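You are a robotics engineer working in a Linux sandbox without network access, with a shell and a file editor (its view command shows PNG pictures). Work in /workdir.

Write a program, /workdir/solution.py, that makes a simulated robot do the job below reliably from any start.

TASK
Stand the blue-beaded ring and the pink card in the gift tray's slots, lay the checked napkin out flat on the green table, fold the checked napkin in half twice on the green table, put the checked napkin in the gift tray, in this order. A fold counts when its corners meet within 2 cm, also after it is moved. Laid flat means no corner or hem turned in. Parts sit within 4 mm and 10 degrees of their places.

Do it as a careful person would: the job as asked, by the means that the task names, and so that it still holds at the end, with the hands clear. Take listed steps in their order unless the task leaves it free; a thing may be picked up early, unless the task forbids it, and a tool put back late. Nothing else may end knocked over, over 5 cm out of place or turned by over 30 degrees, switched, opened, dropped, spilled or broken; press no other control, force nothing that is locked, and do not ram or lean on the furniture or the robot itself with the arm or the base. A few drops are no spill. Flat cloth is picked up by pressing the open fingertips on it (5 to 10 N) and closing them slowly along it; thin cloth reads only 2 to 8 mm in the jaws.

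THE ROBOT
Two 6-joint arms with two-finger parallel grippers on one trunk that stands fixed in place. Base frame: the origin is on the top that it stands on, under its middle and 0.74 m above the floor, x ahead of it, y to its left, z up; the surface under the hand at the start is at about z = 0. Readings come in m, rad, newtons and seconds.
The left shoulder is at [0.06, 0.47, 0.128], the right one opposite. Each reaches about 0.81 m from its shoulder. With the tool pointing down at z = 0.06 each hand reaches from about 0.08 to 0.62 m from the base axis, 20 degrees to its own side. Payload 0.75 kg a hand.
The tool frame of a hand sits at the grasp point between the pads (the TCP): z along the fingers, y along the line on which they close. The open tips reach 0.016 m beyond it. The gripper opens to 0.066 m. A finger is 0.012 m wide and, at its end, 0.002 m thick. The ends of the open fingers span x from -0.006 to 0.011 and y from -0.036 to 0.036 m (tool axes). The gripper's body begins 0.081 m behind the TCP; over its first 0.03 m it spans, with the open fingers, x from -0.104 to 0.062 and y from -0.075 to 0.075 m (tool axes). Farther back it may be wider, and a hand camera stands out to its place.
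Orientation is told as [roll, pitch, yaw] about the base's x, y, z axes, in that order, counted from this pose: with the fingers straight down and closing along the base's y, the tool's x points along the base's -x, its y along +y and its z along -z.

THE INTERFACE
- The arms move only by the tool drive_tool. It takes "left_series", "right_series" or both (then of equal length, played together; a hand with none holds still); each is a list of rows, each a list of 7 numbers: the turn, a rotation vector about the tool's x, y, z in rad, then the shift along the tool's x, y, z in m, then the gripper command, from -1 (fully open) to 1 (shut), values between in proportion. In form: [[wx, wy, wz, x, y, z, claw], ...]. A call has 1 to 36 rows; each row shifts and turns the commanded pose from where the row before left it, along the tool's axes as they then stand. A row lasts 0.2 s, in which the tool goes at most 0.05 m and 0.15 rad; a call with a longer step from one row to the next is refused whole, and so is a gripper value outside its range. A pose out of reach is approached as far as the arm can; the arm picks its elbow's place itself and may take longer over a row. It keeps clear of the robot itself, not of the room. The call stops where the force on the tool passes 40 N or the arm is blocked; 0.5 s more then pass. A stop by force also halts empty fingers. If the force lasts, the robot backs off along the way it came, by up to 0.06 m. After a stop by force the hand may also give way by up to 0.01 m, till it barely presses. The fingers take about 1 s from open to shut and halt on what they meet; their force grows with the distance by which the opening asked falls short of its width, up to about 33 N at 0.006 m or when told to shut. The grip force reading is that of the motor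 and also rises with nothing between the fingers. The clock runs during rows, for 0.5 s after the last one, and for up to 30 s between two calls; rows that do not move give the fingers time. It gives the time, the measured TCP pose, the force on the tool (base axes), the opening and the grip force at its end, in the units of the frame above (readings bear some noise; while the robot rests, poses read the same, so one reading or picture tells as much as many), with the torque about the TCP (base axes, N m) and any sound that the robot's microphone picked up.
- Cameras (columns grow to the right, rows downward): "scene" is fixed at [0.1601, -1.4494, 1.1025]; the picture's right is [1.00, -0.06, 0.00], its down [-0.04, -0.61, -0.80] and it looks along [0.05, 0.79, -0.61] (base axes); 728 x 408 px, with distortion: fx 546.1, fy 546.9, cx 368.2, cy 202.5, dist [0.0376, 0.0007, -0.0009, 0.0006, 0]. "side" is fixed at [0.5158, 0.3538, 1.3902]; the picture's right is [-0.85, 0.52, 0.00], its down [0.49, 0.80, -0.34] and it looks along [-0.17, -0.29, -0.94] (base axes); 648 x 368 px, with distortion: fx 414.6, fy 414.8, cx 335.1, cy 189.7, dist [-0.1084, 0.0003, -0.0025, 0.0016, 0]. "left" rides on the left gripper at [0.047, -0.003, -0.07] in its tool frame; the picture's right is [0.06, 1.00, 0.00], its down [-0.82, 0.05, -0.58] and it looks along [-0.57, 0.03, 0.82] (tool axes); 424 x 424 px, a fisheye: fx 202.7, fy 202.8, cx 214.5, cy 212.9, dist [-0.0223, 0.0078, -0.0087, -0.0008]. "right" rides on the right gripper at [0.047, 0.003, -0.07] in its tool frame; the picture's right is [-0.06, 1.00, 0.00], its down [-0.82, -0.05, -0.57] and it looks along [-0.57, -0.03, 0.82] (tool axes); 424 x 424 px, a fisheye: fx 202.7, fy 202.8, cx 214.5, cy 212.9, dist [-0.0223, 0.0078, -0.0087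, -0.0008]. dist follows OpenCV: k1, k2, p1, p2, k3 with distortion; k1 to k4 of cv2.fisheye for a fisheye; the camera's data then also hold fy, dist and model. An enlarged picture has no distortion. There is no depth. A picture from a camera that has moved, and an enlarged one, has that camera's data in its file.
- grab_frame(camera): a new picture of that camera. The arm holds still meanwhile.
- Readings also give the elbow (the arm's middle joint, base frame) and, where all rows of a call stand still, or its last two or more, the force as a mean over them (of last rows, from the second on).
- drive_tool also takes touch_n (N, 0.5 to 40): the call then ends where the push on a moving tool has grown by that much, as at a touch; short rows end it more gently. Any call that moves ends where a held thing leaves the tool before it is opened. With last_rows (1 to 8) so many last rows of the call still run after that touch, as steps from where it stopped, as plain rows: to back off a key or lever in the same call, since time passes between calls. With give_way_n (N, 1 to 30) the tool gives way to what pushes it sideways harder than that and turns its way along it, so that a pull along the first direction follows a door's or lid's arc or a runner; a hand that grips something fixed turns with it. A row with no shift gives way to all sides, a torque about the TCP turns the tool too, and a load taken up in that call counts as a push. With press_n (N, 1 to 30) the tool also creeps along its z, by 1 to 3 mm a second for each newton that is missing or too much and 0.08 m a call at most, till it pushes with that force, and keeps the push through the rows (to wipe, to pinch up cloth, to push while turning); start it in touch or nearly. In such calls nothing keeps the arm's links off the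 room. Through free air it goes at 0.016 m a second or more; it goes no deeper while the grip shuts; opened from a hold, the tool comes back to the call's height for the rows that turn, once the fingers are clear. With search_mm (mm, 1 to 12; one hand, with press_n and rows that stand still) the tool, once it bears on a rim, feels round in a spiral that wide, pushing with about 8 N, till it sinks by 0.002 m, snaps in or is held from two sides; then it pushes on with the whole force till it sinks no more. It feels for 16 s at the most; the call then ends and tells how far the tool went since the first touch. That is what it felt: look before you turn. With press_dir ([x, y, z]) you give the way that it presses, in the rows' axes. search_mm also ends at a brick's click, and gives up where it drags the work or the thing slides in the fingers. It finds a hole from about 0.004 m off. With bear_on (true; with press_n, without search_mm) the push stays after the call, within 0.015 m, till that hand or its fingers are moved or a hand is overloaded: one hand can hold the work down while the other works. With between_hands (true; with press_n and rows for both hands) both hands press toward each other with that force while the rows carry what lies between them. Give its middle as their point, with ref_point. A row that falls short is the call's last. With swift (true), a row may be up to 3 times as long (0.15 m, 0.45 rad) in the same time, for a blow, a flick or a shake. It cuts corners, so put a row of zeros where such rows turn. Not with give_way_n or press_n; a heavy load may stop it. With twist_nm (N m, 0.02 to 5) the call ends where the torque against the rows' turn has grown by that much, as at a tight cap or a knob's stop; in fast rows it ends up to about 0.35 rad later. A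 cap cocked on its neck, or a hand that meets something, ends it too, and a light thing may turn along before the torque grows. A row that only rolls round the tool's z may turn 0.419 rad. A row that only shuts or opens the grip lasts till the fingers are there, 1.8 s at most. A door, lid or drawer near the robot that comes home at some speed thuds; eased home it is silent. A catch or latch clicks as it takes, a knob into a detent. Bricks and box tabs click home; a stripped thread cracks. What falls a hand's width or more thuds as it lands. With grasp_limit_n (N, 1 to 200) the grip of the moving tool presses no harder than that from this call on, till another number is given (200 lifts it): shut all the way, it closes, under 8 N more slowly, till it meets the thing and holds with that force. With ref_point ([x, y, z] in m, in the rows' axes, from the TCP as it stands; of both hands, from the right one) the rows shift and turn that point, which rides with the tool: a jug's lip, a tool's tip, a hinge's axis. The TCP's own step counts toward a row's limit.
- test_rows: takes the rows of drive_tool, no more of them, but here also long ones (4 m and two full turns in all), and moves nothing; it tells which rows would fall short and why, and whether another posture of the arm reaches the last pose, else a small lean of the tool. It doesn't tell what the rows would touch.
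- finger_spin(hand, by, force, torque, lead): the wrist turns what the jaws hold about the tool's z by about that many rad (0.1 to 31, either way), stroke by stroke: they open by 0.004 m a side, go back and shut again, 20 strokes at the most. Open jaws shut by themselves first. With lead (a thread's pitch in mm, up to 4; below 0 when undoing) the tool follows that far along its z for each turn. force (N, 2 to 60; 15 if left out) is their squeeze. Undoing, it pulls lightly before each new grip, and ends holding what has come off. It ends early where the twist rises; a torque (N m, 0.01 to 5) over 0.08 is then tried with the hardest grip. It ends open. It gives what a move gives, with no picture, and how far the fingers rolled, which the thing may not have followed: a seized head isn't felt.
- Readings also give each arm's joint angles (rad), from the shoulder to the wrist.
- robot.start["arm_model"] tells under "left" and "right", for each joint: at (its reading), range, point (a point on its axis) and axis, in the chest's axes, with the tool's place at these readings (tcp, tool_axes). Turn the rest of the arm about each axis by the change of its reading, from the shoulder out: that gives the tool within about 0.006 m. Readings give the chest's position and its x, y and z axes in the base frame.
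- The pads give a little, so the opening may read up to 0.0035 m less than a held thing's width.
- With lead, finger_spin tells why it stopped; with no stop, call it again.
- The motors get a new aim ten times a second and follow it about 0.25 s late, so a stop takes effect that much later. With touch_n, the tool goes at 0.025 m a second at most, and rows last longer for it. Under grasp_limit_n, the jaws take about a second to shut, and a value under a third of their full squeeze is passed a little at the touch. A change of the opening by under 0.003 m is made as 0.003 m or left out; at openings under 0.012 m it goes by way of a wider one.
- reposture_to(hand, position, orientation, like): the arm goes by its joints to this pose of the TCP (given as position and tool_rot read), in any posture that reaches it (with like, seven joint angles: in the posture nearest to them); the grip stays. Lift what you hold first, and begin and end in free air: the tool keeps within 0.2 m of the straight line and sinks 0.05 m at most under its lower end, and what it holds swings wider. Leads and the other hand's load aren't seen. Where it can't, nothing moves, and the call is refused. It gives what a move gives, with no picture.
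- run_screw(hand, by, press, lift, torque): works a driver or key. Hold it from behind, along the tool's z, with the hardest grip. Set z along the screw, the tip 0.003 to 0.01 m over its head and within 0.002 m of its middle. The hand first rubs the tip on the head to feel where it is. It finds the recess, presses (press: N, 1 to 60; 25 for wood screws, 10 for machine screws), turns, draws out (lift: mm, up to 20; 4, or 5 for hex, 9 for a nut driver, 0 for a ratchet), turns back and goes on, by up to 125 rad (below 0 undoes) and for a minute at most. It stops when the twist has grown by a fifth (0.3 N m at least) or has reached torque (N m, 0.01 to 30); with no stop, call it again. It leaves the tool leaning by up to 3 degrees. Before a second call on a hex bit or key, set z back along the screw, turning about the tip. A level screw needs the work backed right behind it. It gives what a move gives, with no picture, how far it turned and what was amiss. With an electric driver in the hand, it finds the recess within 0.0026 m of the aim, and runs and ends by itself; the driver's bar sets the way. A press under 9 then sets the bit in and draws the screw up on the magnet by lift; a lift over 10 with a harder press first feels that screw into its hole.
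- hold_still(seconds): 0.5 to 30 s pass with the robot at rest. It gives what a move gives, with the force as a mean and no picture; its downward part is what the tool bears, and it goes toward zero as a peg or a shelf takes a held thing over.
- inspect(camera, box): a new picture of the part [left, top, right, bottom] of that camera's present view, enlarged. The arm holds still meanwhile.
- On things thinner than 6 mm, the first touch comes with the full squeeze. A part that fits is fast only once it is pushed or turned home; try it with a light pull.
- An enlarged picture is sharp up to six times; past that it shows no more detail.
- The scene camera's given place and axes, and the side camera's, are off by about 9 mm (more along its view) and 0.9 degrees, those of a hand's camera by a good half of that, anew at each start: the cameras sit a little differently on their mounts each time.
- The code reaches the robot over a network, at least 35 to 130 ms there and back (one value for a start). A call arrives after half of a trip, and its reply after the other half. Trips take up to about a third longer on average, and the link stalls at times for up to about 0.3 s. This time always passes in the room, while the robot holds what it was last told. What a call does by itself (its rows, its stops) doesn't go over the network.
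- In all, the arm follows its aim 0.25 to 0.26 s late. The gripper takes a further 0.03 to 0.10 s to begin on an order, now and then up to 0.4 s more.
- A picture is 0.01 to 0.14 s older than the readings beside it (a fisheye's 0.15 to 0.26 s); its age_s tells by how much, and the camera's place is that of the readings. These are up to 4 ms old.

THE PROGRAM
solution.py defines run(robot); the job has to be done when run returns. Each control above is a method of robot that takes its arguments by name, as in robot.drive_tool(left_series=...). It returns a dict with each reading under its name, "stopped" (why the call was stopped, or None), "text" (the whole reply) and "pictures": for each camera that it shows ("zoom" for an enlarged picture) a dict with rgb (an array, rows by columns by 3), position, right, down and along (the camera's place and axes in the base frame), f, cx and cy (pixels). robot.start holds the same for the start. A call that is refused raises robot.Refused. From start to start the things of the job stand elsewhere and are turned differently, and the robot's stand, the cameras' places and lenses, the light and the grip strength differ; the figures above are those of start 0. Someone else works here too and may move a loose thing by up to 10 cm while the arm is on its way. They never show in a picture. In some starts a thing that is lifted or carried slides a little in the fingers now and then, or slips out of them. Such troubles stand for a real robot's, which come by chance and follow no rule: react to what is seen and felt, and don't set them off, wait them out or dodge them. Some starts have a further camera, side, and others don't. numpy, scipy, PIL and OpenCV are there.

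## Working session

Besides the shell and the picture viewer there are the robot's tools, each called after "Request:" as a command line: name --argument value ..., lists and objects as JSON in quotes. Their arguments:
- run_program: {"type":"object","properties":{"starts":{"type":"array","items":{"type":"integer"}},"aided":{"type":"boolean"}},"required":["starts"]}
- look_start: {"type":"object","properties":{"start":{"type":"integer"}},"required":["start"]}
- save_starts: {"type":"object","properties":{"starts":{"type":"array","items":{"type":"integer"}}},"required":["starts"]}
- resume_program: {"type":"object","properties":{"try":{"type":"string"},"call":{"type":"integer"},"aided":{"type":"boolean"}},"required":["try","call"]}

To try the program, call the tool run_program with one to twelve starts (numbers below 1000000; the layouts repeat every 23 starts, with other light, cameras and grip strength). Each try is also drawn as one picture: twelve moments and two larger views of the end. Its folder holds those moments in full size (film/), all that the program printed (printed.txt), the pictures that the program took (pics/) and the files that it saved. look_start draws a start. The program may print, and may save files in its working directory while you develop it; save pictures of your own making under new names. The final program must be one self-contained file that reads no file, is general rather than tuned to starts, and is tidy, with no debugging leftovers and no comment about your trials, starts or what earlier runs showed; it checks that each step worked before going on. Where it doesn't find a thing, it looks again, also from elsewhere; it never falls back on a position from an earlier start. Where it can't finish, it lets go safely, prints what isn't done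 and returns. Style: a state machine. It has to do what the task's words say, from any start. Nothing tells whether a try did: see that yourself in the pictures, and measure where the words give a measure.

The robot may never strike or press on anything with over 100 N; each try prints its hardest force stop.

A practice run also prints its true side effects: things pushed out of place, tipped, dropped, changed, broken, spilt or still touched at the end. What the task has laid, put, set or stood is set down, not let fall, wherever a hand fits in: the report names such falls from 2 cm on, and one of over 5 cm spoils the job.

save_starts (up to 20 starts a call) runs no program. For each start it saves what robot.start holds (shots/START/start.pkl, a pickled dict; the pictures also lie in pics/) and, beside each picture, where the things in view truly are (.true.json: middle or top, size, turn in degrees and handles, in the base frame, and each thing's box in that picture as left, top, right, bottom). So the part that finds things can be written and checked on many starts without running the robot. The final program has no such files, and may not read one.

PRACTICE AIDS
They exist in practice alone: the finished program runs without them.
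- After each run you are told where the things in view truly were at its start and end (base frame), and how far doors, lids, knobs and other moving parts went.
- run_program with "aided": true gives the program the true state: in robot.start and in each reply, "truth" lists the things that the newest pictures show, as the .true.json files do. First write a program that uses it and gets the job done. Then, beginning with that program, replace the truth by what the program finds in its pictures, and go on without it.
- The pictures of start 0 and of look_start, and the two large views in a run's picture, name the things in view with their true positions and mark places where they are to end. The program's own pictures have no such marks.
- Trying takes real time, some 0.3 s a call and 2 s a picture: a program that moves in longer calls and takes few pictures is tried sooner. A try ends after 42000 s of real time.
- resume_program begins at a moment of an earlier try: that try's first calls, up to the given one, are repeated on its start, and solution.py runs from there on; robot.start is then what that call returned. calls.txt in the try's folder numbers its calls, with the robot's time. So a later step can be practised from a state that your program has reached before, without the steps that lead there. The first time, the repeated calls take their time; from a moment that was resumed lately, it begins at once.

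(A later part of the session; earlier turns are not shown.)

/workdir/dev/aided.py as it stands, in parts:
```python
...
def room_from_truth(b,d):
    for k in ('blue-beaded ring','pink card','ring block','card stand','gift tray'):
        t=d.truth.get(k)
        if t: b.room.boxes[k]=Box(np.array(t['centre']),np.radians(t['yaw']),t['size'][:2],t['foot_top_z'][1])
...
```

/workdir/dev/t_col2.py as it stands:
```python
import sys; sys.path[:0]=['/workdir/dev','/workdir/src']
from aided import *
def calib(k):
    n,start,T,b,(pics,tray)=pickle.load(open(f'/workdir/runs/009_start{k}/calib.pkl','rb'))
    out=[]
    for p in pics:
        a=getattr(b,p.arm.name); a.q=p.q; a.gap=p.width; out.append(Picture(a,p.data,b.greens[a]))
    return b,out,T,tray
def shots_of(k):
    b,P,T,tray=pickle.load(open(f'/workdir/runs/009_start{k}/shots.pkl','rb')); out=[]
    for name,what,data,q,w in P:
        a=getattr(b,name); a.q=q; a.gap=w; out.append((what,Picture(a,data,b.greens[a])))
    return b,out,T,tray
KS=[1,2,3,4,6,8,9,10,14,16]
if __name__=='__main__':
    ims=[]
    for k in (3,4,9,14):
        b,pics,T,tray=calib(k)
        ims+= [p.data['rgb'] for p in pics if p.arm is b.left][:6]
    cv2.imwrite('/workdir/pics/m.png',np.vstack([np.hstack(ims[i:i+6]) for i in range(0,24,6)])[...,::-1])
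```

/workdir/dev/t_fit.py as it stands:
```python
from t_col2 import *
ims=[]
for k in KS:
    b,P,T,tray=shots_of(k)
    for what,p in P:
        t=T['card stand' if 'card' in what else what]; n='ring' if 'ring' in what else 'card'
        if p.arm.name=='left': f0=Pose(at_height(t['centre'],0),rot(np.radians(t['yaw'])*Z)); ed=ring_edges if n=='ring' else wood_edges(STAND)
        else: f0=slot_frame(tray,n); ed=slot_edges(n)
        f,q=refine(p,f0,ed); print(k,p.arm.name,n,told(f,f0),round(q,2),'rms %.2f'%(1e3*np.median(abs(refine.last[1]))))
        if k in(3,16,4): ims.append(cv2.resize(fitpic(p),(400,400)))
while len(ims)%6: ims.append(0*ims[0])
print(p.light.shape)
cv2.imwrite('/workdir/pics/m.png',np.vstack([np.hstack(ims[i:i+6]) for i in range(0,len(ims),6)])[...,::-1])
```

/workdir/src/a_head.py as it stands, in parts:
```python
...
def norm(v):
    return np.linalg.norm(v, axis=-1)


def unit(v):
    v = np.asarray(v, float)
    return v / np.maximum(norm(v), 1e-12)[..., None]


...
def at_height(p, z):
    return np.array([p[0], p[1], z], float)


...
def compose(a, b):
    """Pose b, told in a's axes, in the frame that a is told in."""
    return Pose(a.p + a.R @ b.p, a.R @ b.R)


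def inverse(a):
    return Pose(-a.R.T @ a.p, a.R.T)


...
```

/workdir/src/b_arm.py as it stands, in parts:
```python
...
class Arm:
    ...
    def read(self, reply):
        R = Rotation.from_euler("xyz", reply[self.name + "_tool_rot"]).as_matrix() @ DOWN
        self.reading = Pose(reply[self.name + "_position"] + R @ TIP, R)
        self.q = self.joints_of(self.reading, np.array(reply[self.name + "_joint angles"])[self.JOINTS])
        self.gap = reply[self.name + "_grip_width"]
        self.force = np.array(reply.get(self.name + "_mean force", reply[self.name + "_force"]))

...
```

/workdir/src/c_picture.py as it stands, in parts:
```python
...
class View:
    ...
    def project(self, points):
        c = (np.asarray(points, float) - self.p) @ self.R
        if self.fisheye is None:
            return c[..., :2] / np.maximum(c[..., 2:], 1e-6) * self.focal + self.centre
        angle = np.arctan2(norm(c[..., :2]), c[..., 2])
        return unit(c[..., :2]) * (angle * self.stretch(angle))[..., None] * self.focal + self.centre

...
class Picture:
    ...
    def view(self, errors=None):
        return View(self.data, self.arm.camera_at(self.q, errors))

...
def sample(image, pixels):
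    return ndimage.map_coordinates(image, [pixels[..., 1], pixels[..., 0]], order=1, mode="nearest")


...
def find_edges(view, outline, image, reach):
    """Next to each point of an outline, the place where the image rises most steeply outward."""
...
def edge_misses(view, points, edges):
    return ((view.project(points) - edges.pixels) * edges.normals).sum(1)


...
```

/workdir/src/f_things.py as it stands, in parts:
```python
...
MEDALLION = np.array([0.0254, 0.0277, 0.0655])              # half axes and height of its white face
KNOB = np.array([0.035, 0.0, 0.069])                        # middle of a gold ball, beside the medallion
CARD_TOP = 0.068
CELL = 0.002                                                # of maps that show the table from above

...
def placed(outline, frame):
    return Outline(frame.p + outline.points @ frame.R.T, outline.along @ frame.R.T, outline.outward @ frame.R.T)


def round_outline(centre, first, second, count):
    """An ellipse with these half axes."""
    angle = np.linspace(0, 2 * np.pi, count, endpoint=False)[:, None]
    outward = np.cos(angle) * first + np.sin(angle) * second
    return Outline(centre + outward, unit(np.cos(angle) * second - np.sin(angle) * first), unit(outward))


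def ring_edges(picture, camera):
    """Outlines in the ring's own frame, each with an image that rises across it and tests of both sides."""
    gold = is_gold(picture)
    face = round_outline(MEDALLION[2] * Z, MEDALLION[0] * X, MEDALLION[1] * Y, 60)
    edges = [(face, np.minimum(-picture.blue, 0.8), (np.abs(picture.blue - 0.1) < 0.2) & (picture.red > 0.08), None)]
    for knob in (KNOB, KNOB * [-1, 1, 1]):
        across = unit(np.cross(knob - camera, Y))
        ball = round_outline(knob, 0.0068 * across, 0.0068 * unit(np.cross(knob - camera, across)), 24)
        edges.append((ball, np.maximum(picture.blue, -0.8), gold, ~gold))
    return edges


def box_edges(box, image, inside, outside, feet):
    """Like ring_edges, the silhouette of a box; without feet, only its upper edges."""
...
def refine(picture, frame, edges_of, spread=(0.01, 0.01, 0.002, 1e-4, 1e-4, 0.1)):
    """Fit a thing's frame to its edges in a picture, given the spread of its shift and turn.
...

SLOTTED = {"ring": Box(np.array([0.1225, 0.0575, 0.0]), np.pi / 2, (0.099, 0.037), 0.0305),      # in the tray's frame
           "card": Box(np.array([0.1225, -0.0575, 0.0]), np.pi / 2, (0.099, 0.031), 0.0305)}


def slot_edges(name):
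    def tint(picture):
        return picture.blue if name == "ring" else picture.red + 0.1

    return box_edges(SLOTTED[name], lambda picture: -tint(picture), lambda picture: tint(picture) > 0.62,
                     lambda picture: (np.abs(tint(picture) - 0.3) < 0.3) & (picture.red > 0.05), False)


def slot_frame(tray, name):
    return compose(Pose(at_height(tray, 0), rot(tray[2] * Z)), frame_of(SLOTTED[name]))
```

View /workdir/pics/m.png

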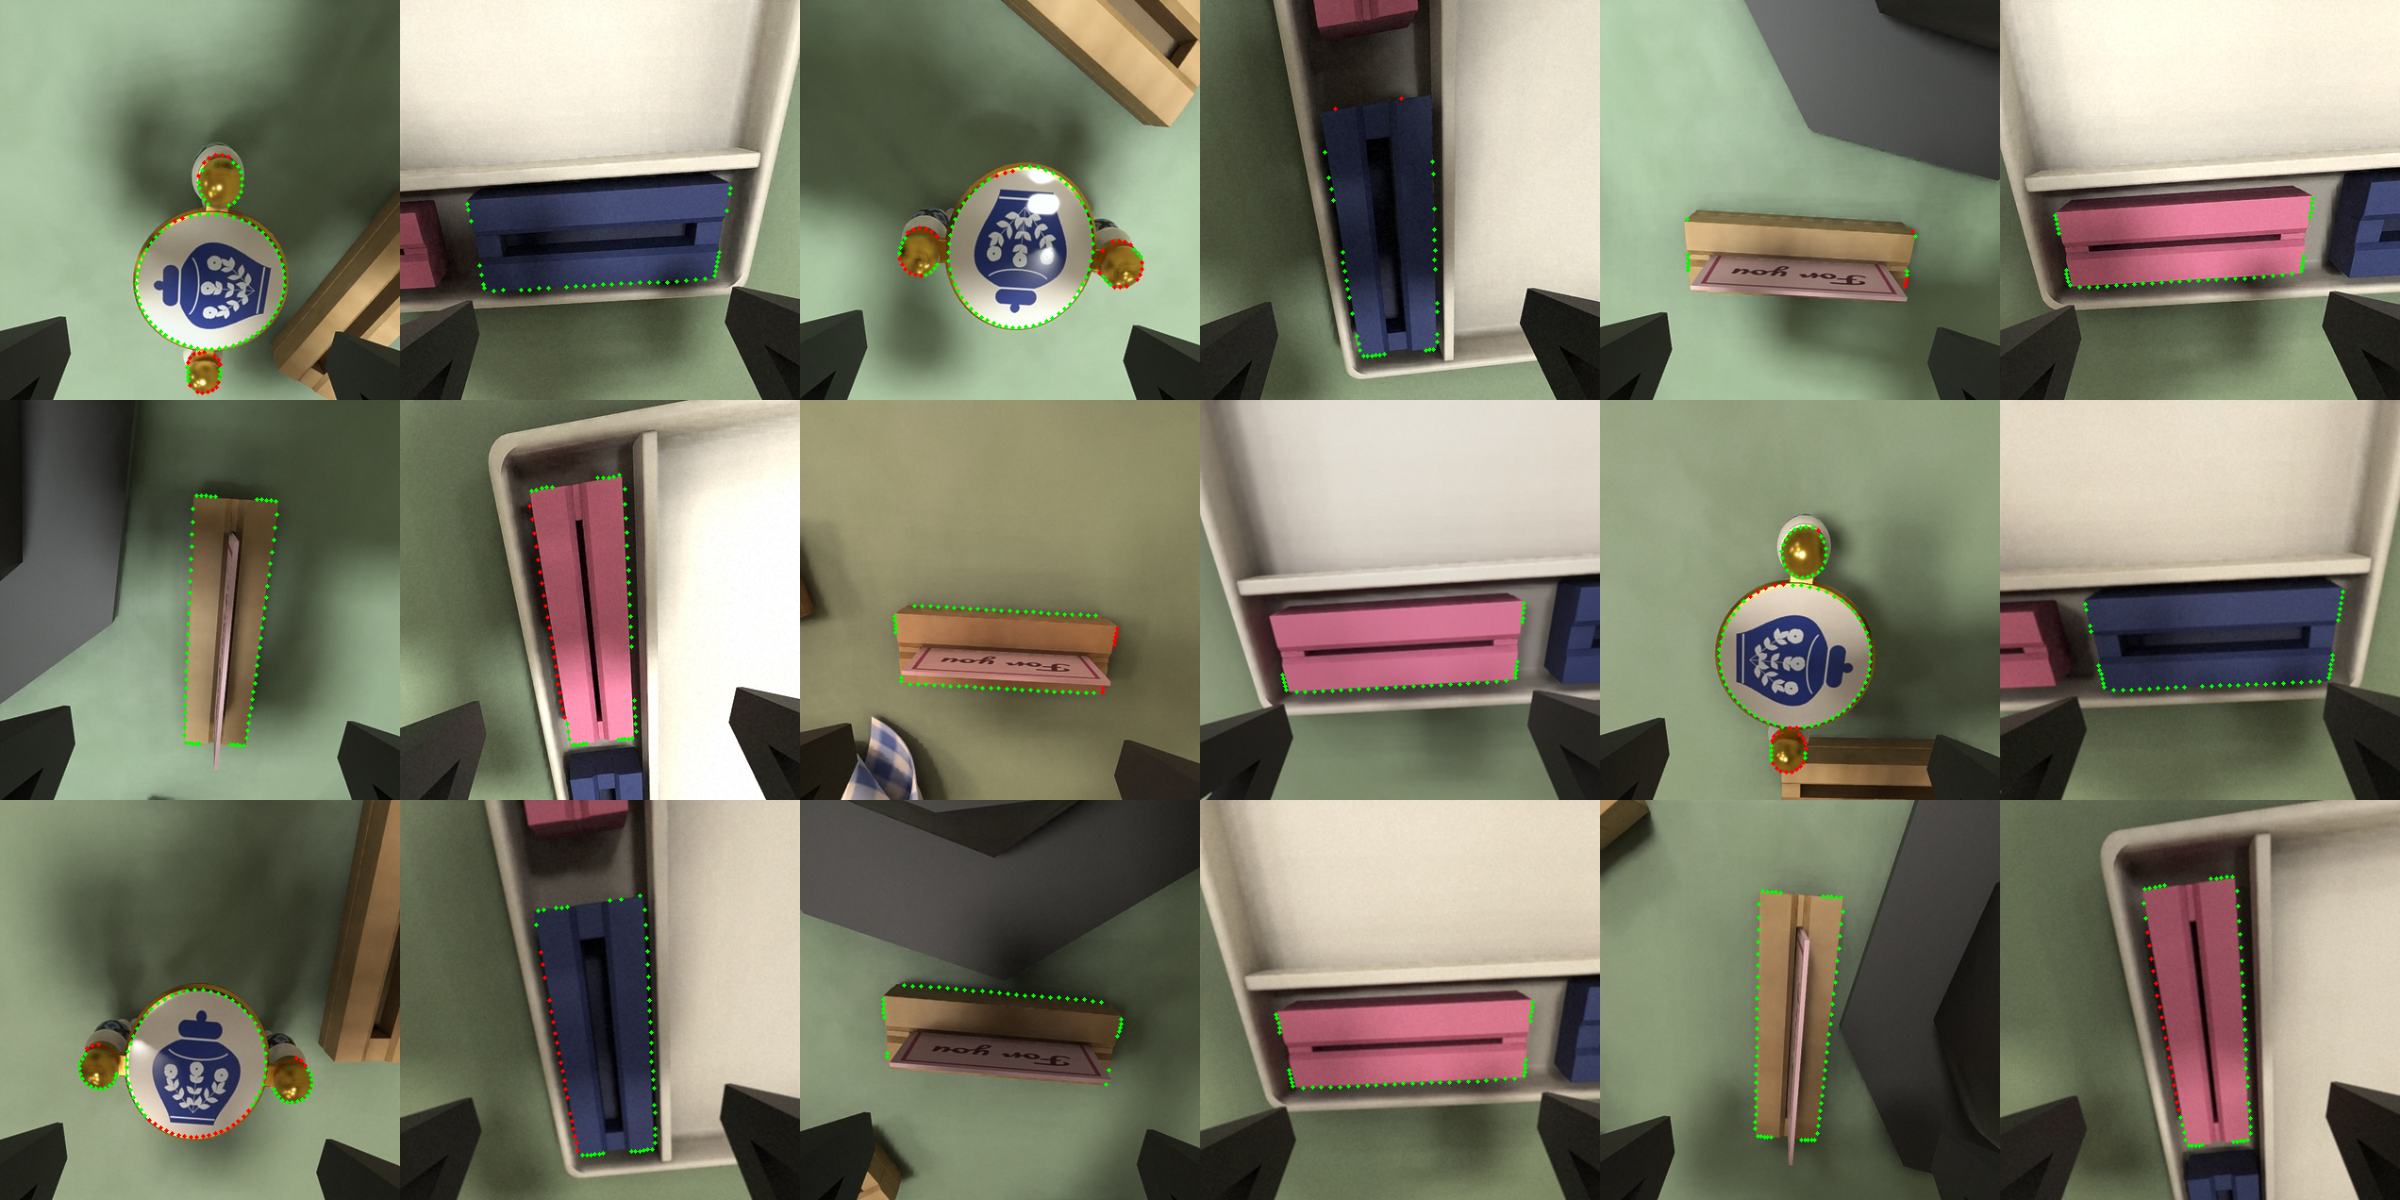

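```bash
cd /workdir; python - <<'E'
s=open('src/f_things.py').read()
s=s.replace('''KNOB = np.array([0.035, 0.0, 0.069])                        # middle of a gold ball, beside the medallion
''','''KNOB = np.array([0.035, 0.0, 0.069])                        # middle of a gold ball, beside the medallion
KR = np.array([0.0068])
''').replace('0.0068 * across, 0.0068 * unit','KR[0] * across, KR[0] * unit')
a=s.index('def slot_edges'); b=s.index('def slot_frame')
s=s[:a]+'''def slot_edges(name):
    def tint(picture):
        red, green, blue = np.moveaxis(picture.rgb, -1, 0)
        return 3 * (blue - red) if name == "ring" else red - 1.2 * green

    return box_edges(SLOTTED[name], lambda picture: -tint(picture), is_navy if name == "ring" else is_pink,
                     lambda picture: picture.light > 0, False)


'''+s[b:]
s=s.replace('[0.1225, 0.0575, 0.0]','[0.122, 0.0605, 0.0]').replace('[0.1225, -0.0575, 0.0]','[0.122, -0.0602, 0.0]').replace('0.0305)','0.0315)')
open('src/f_things.py','w').write(s)
E
cd dev; python t_fit.py | sort -k2,3 -s | grep right; cat > t_dims.py <<'E'
from t_col2 import *
import f_things as F
def dims(data):
    # data: list of (picture, frame)
    for it in range(3):
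        obs=[]
        for p,f0 in data:
            f,q=refine(p,f0,ring_edges); v=p.view(); cam=compose(inverse(f),Pose(v.p,v.R)).p; px=norm(f.p+0.066*f.R[:,2]-v.p)/v.focal[0]; es=[]
            for o,im,i,out in ring_edges(p,cam):
                e=find_edges(v,placed(o,f),im,round(0.002/px)); c=(e.step>0.2)&(sample(i*1.,e.pixels-5*e.normals)>.5)
                if out is not None: c&=sample(out*1.,e.pixels+5*e.normals)>.5
                es.append((e,c))
            obs.append((p,v,f,cam,px,es))
        class P0: blue=np.zeros((1,1)); red=blue; light=blue
        def res(x):
            F.MEDALLION[0]=x[0]; F.MEDALLION[2]=x[1]; F.KNOB[0]=x[2]; F.KR[0]=x[3]; F.KNOB[2]=0.076-x[3]; r=[]
            for j,(p,v,f,cam,px,es) in enumerate(obs):
                y=x[4+6*j:10+6*j]; g=compose(f,Pose(y[:3],rot(y[3:])))
                for (o,*_),(e,c) in zip(ring_edges(P0,cam),es): r.append((edge_misses(v,placed(o,g).points,e)*px)[c]/0.0002)
                r.append(y[3:5]/0.01)
            return np.concatenate(r)
        x=least_squares(res,np.r_[F.MEDALLION[0],F.MEDALLION[2],F.KNOB[0],F.KR,np.zeros(6*len(obs))],loss='soft_l1',x_scale=0.001); res(x.x)
        print(F.MEDALLION,F.KNOB,F.KR,np.median(abs(x.fun))*0.2,[(f.p[2]*1e3).round(1) for _,_,f,*_ in obs])
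if __name__=='__main__':
    data=[]
    for k in (3,16):
        b,P,T,tray=shots_of(k); t=T['blue-beaded ring']
        data+=[(p,Pose(at_height(t['centre'],0),rot(np.radians(t['yaw'])*Z))) for w,p in P if 'ring' in w and p.arm.name=='left']
    dims(data)
E
python t_dims.py
```

```text
1 right card [ 0.9 -0.6 -1.3] [-0.   0.   0.1] 0.98 rms 0.03
1 right card [ 0.8  0.3 -1.2] [ 0.  -0.   0.1] 0.99 rms 0.12
2 right card [ 0.2 -1.4 -1.5] [-0.  0.  0.] 0.98 rms 0.03
2 right card [ 1.3 -0.3 -1.5] [ 0.  -0.   0.1] 0.99 rms 0.09
3 right card [ 0.6 -0.4 -1.1] [-0.  0. -0.] 0.98 rms 0.02
3 right card [-0.1  0.6 -2.7] [-0. -0. -0.] 0.69 rms 0.04
4 right card [-0.1  0.2  1.3] [-0.   0.   0.2] 0.98 rms 0.03
6 right card [ 0.5 -0.7 -1.5] [-0.  0.  0.] 0.98 rms 0.01
6 right card [-0.1 -0.4 -1.4] [ 0.  -0.   0.1] 1.0 rms 0.18
8 right card [-0.   0.1 -0. ] [-0.   0.   0.1] 1.0 rms 0.02
8 right card [ 0.5 -0.3 -0.7] [ 0.  -0.   0.2] 1.0 rms 0.21
9 right card [ 0.3  0.7 -0.7] [-0.  0. -0.] 0.89 rms 0.02
9 right card [-0.5  0.1 -1.2] [ 0. -0. -0.] 0.84 rms 0.13
10 right card [-0.  -0.  -0.9] [-0.  0.  0.] 0.98 rms 0.03
10 right card [ 0.3 -1.  -1.1] [ 0.  -0.   0.1] 1.0 rms 0.10
14 right card [ 1.1 -0.1  0. ] [-0.  0. -0.] 0.89 rms 0.03
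14 right card [ 1.   0.2 -0.3] [ 0.  -0.  -0.1] 0.97 rms 0.14
16 right card [ 0.7 -1.  -0.9] [-0.  0. -0.] 1.0 rms 0.04
16 right card [ 0.5  0.2 -0.8] [ 0.  -0.  -0.1] 1.0 rms 0.11
3 right ring [ 0.6 -0.4 -1.1] [-0.  0. -0.] 0.92 rms 0.04
3 right ring [ 0.2 -0.4 -1.3] [ 0.   0.  -0.1] 0.83 rms 0.05
16 right ring [ 0.4 -1.2 -1.4] [-0.   0.  -0.1] 1.0 rms 0.04
16 right ring [ 0.5 -0.7 -0.7] [-0.   0.  -0.1] 0.96 rms 0.13
[0.0253 0.0277 0.0665] [0.0351 0.     0.0686] [0.0074] 0.14054059859866294 [np.float64(1.6), np.float64(2.5), np.float64(-1.4), np.float64(0.5)]
[0.0249 0.0277 0.0682] [0.0345 0.     0.0684] [0.0076] 0.15510007714369567 [np.float64(0.6), np.float64(1.4), np.float64(-2.7), np.float64(-1.4)]
[0.025  0.0277 0.0684] [0.0344 0.     0.0683] [0.0077] 0.17282324201143662 [np.float64(-0.2), np.float64(1.3), np.float64(-3.8), np.float64(-3.1)]
```

```bash
cd /workdir/dev; cat > /tmp/t.py <<'E'
import sys; sys.path.insert(0,'/workdir/dev')
from t_dims import *
F.MEDALLION[:]=[0.0253,0.0277,0.0665]; F.KNOB[:]=[0.0351,0,0.0686]; F.KR[0]=0.0074
ims=[]
for k in (3,16):
    b,P,T,tray=shots_of(k); t=T['blue-beaded ring']
    for w,p in P:
        if 'ring' in w and p.arm.name=='left':
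            f,q=refine(p,Pose(at_height(t['centre'],0),rot(np.radians(t['yaw'])*Z)),ring_edges); v=p.view()
            im=cv2.resize(p.data['rgb'],None,fx=3,fy=3,interpolation=cv2.INTER_CUBIC)
            for o,*_ in ring_edges(p,compose(inverse(f),Pose(v.p,v.R)).p):
                for u in v.project(placed(o,f).points): cv2.circle(im,tuple(np.round(u*3+1).astype(int).tolist()),1,(255,0,255),-1)
            for u in refine.last[0].pixels: cv2.circle(im,tuple(np.round(u*3+1).astype(int).tolist()),1,(0,255,255),-1)
            ims.append(cv2.getRectSubPix(im,(900,900),tuple(v.project(f.p+0.066*Z)*3)))
cv2.imwrite('/workdir/pics/m.png',np.vstack([np.hstack(ims[:2]),np.hstack(ims[2:])])[...,::-1])
E
python /tmp/t.py
```

```text
(no output)
```

View /workdir/pics/m.png

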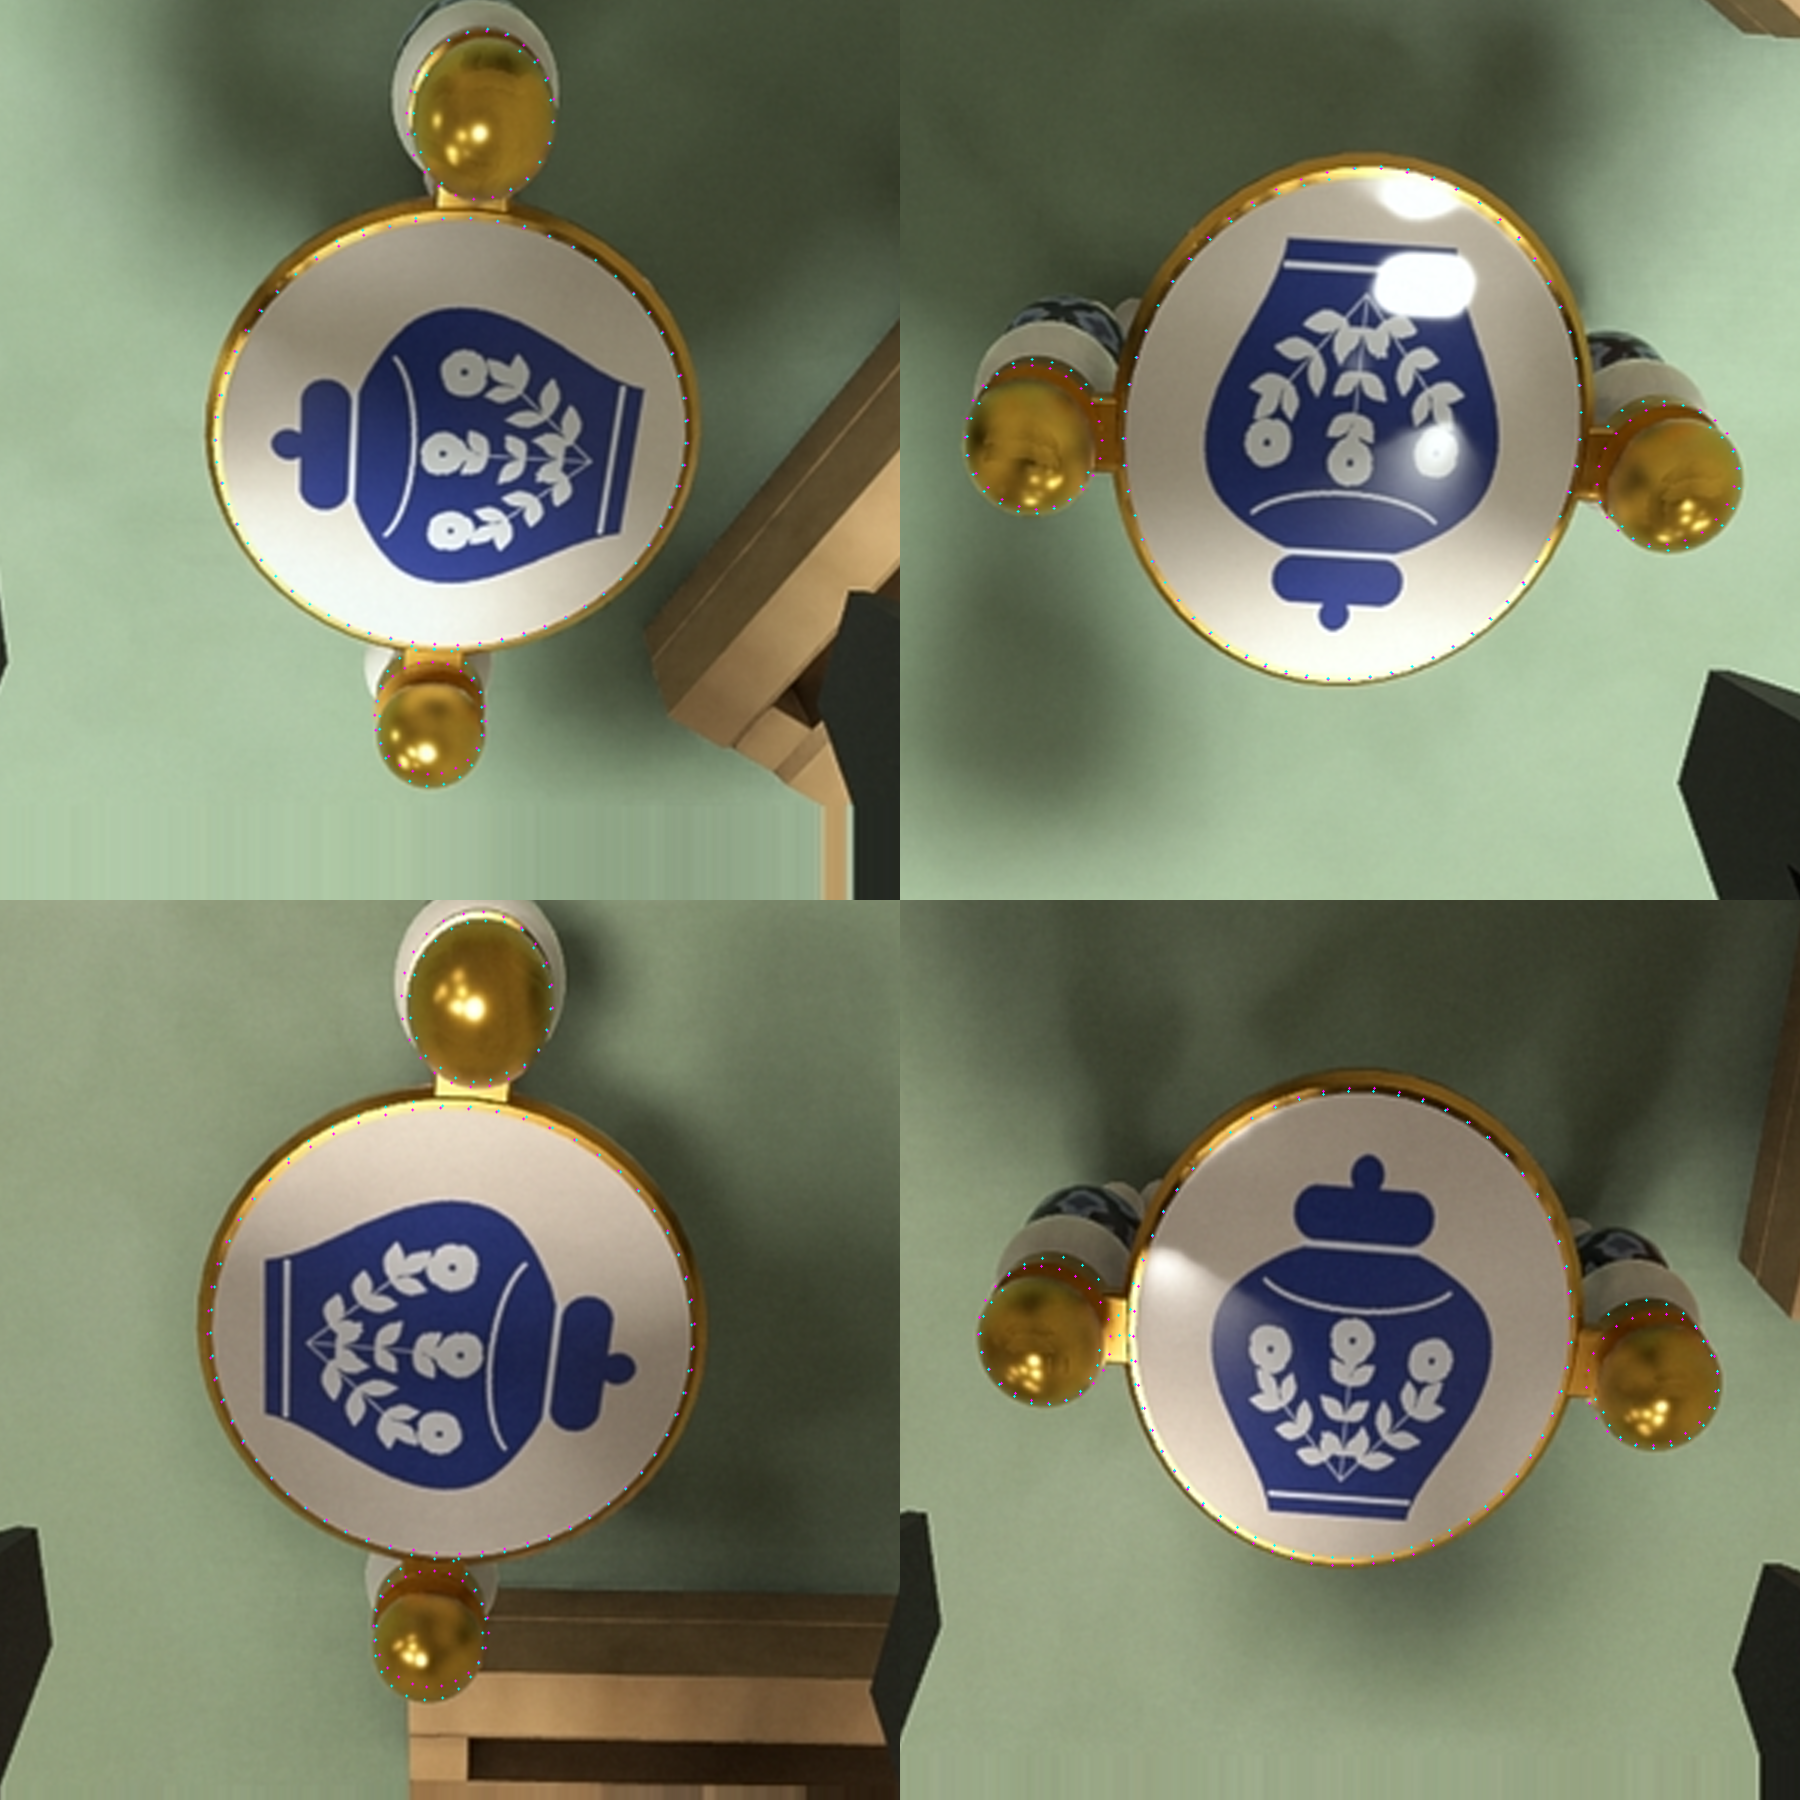

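```bash
cd /workdir; python - <<'E'
s=open('src/f_things.py').read()
s=s.replace('''def round_outline(centre, first, second, count):
    """An ellipse with these half axes."""
    angle = np.linspace(0, 2 * np.pi, count, endpoint=False)[:, None]
''','''def round_outline(centre, first, second, count, arc=2 * np.pi):
    """An arc of an ellipse with these half axes, with its middle at the first."""
    angle = (np.arange(count)[:, None] + 0.5) / count * arc - arc / 2
''')
s=s.replace('''        across = unit(np.cross(knob - camera, Y))
        ball = round_outline(knob, KR[0] * across, KR[0] * unit(np.cross(knob - camera, across)), 24)
''','''        across = unit(np.cross(knob - camera, Z))
        ball = round_outline(knob, KR[0] * unit(np.cross(across, knob - camera)), KR[0] * across, 20, np.pi)
''')
s=s.replace('np.minimum(-picture.blue, 0.8)','np.clip(-picture.blue, -0.15, 0.3)')
s=s.replace('[0.122, 0.0605, 0.0]','[0.1223, 0.06, 0.0]').replace('[0.122, -0.0602, 0.0]','[0.1223, -0.06, 0.0]').replace('0.0315)','0.0305)')
open('src/f_things.py','w').write(s)
E
cd dev; python t_dims.py
```

```text
[0.0259 0.0277 0.0636] [0.036  0.     0.0692] [0.0068] 0.06133251430511644 [np.float64(0.8), np.float64(1.6), np.float64(-2.1), np.float64(-0.1)]
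[0.0258 0.0277 0.0637] [0.036  0.     0.0692] [0.0068] 0.06010011670568427 [np.float64(0.7), np.float64(1.2), np.float64(-2.0), np.float64(-2.3)]
[0.0258 0.0277 0.0637] [0.036  0.     0.0692] [0.0068] 0.06017942577741651 [np.float64(0.8), np.float64(1.1), np.float64(-2.0), np.float64(-2.3)]
```

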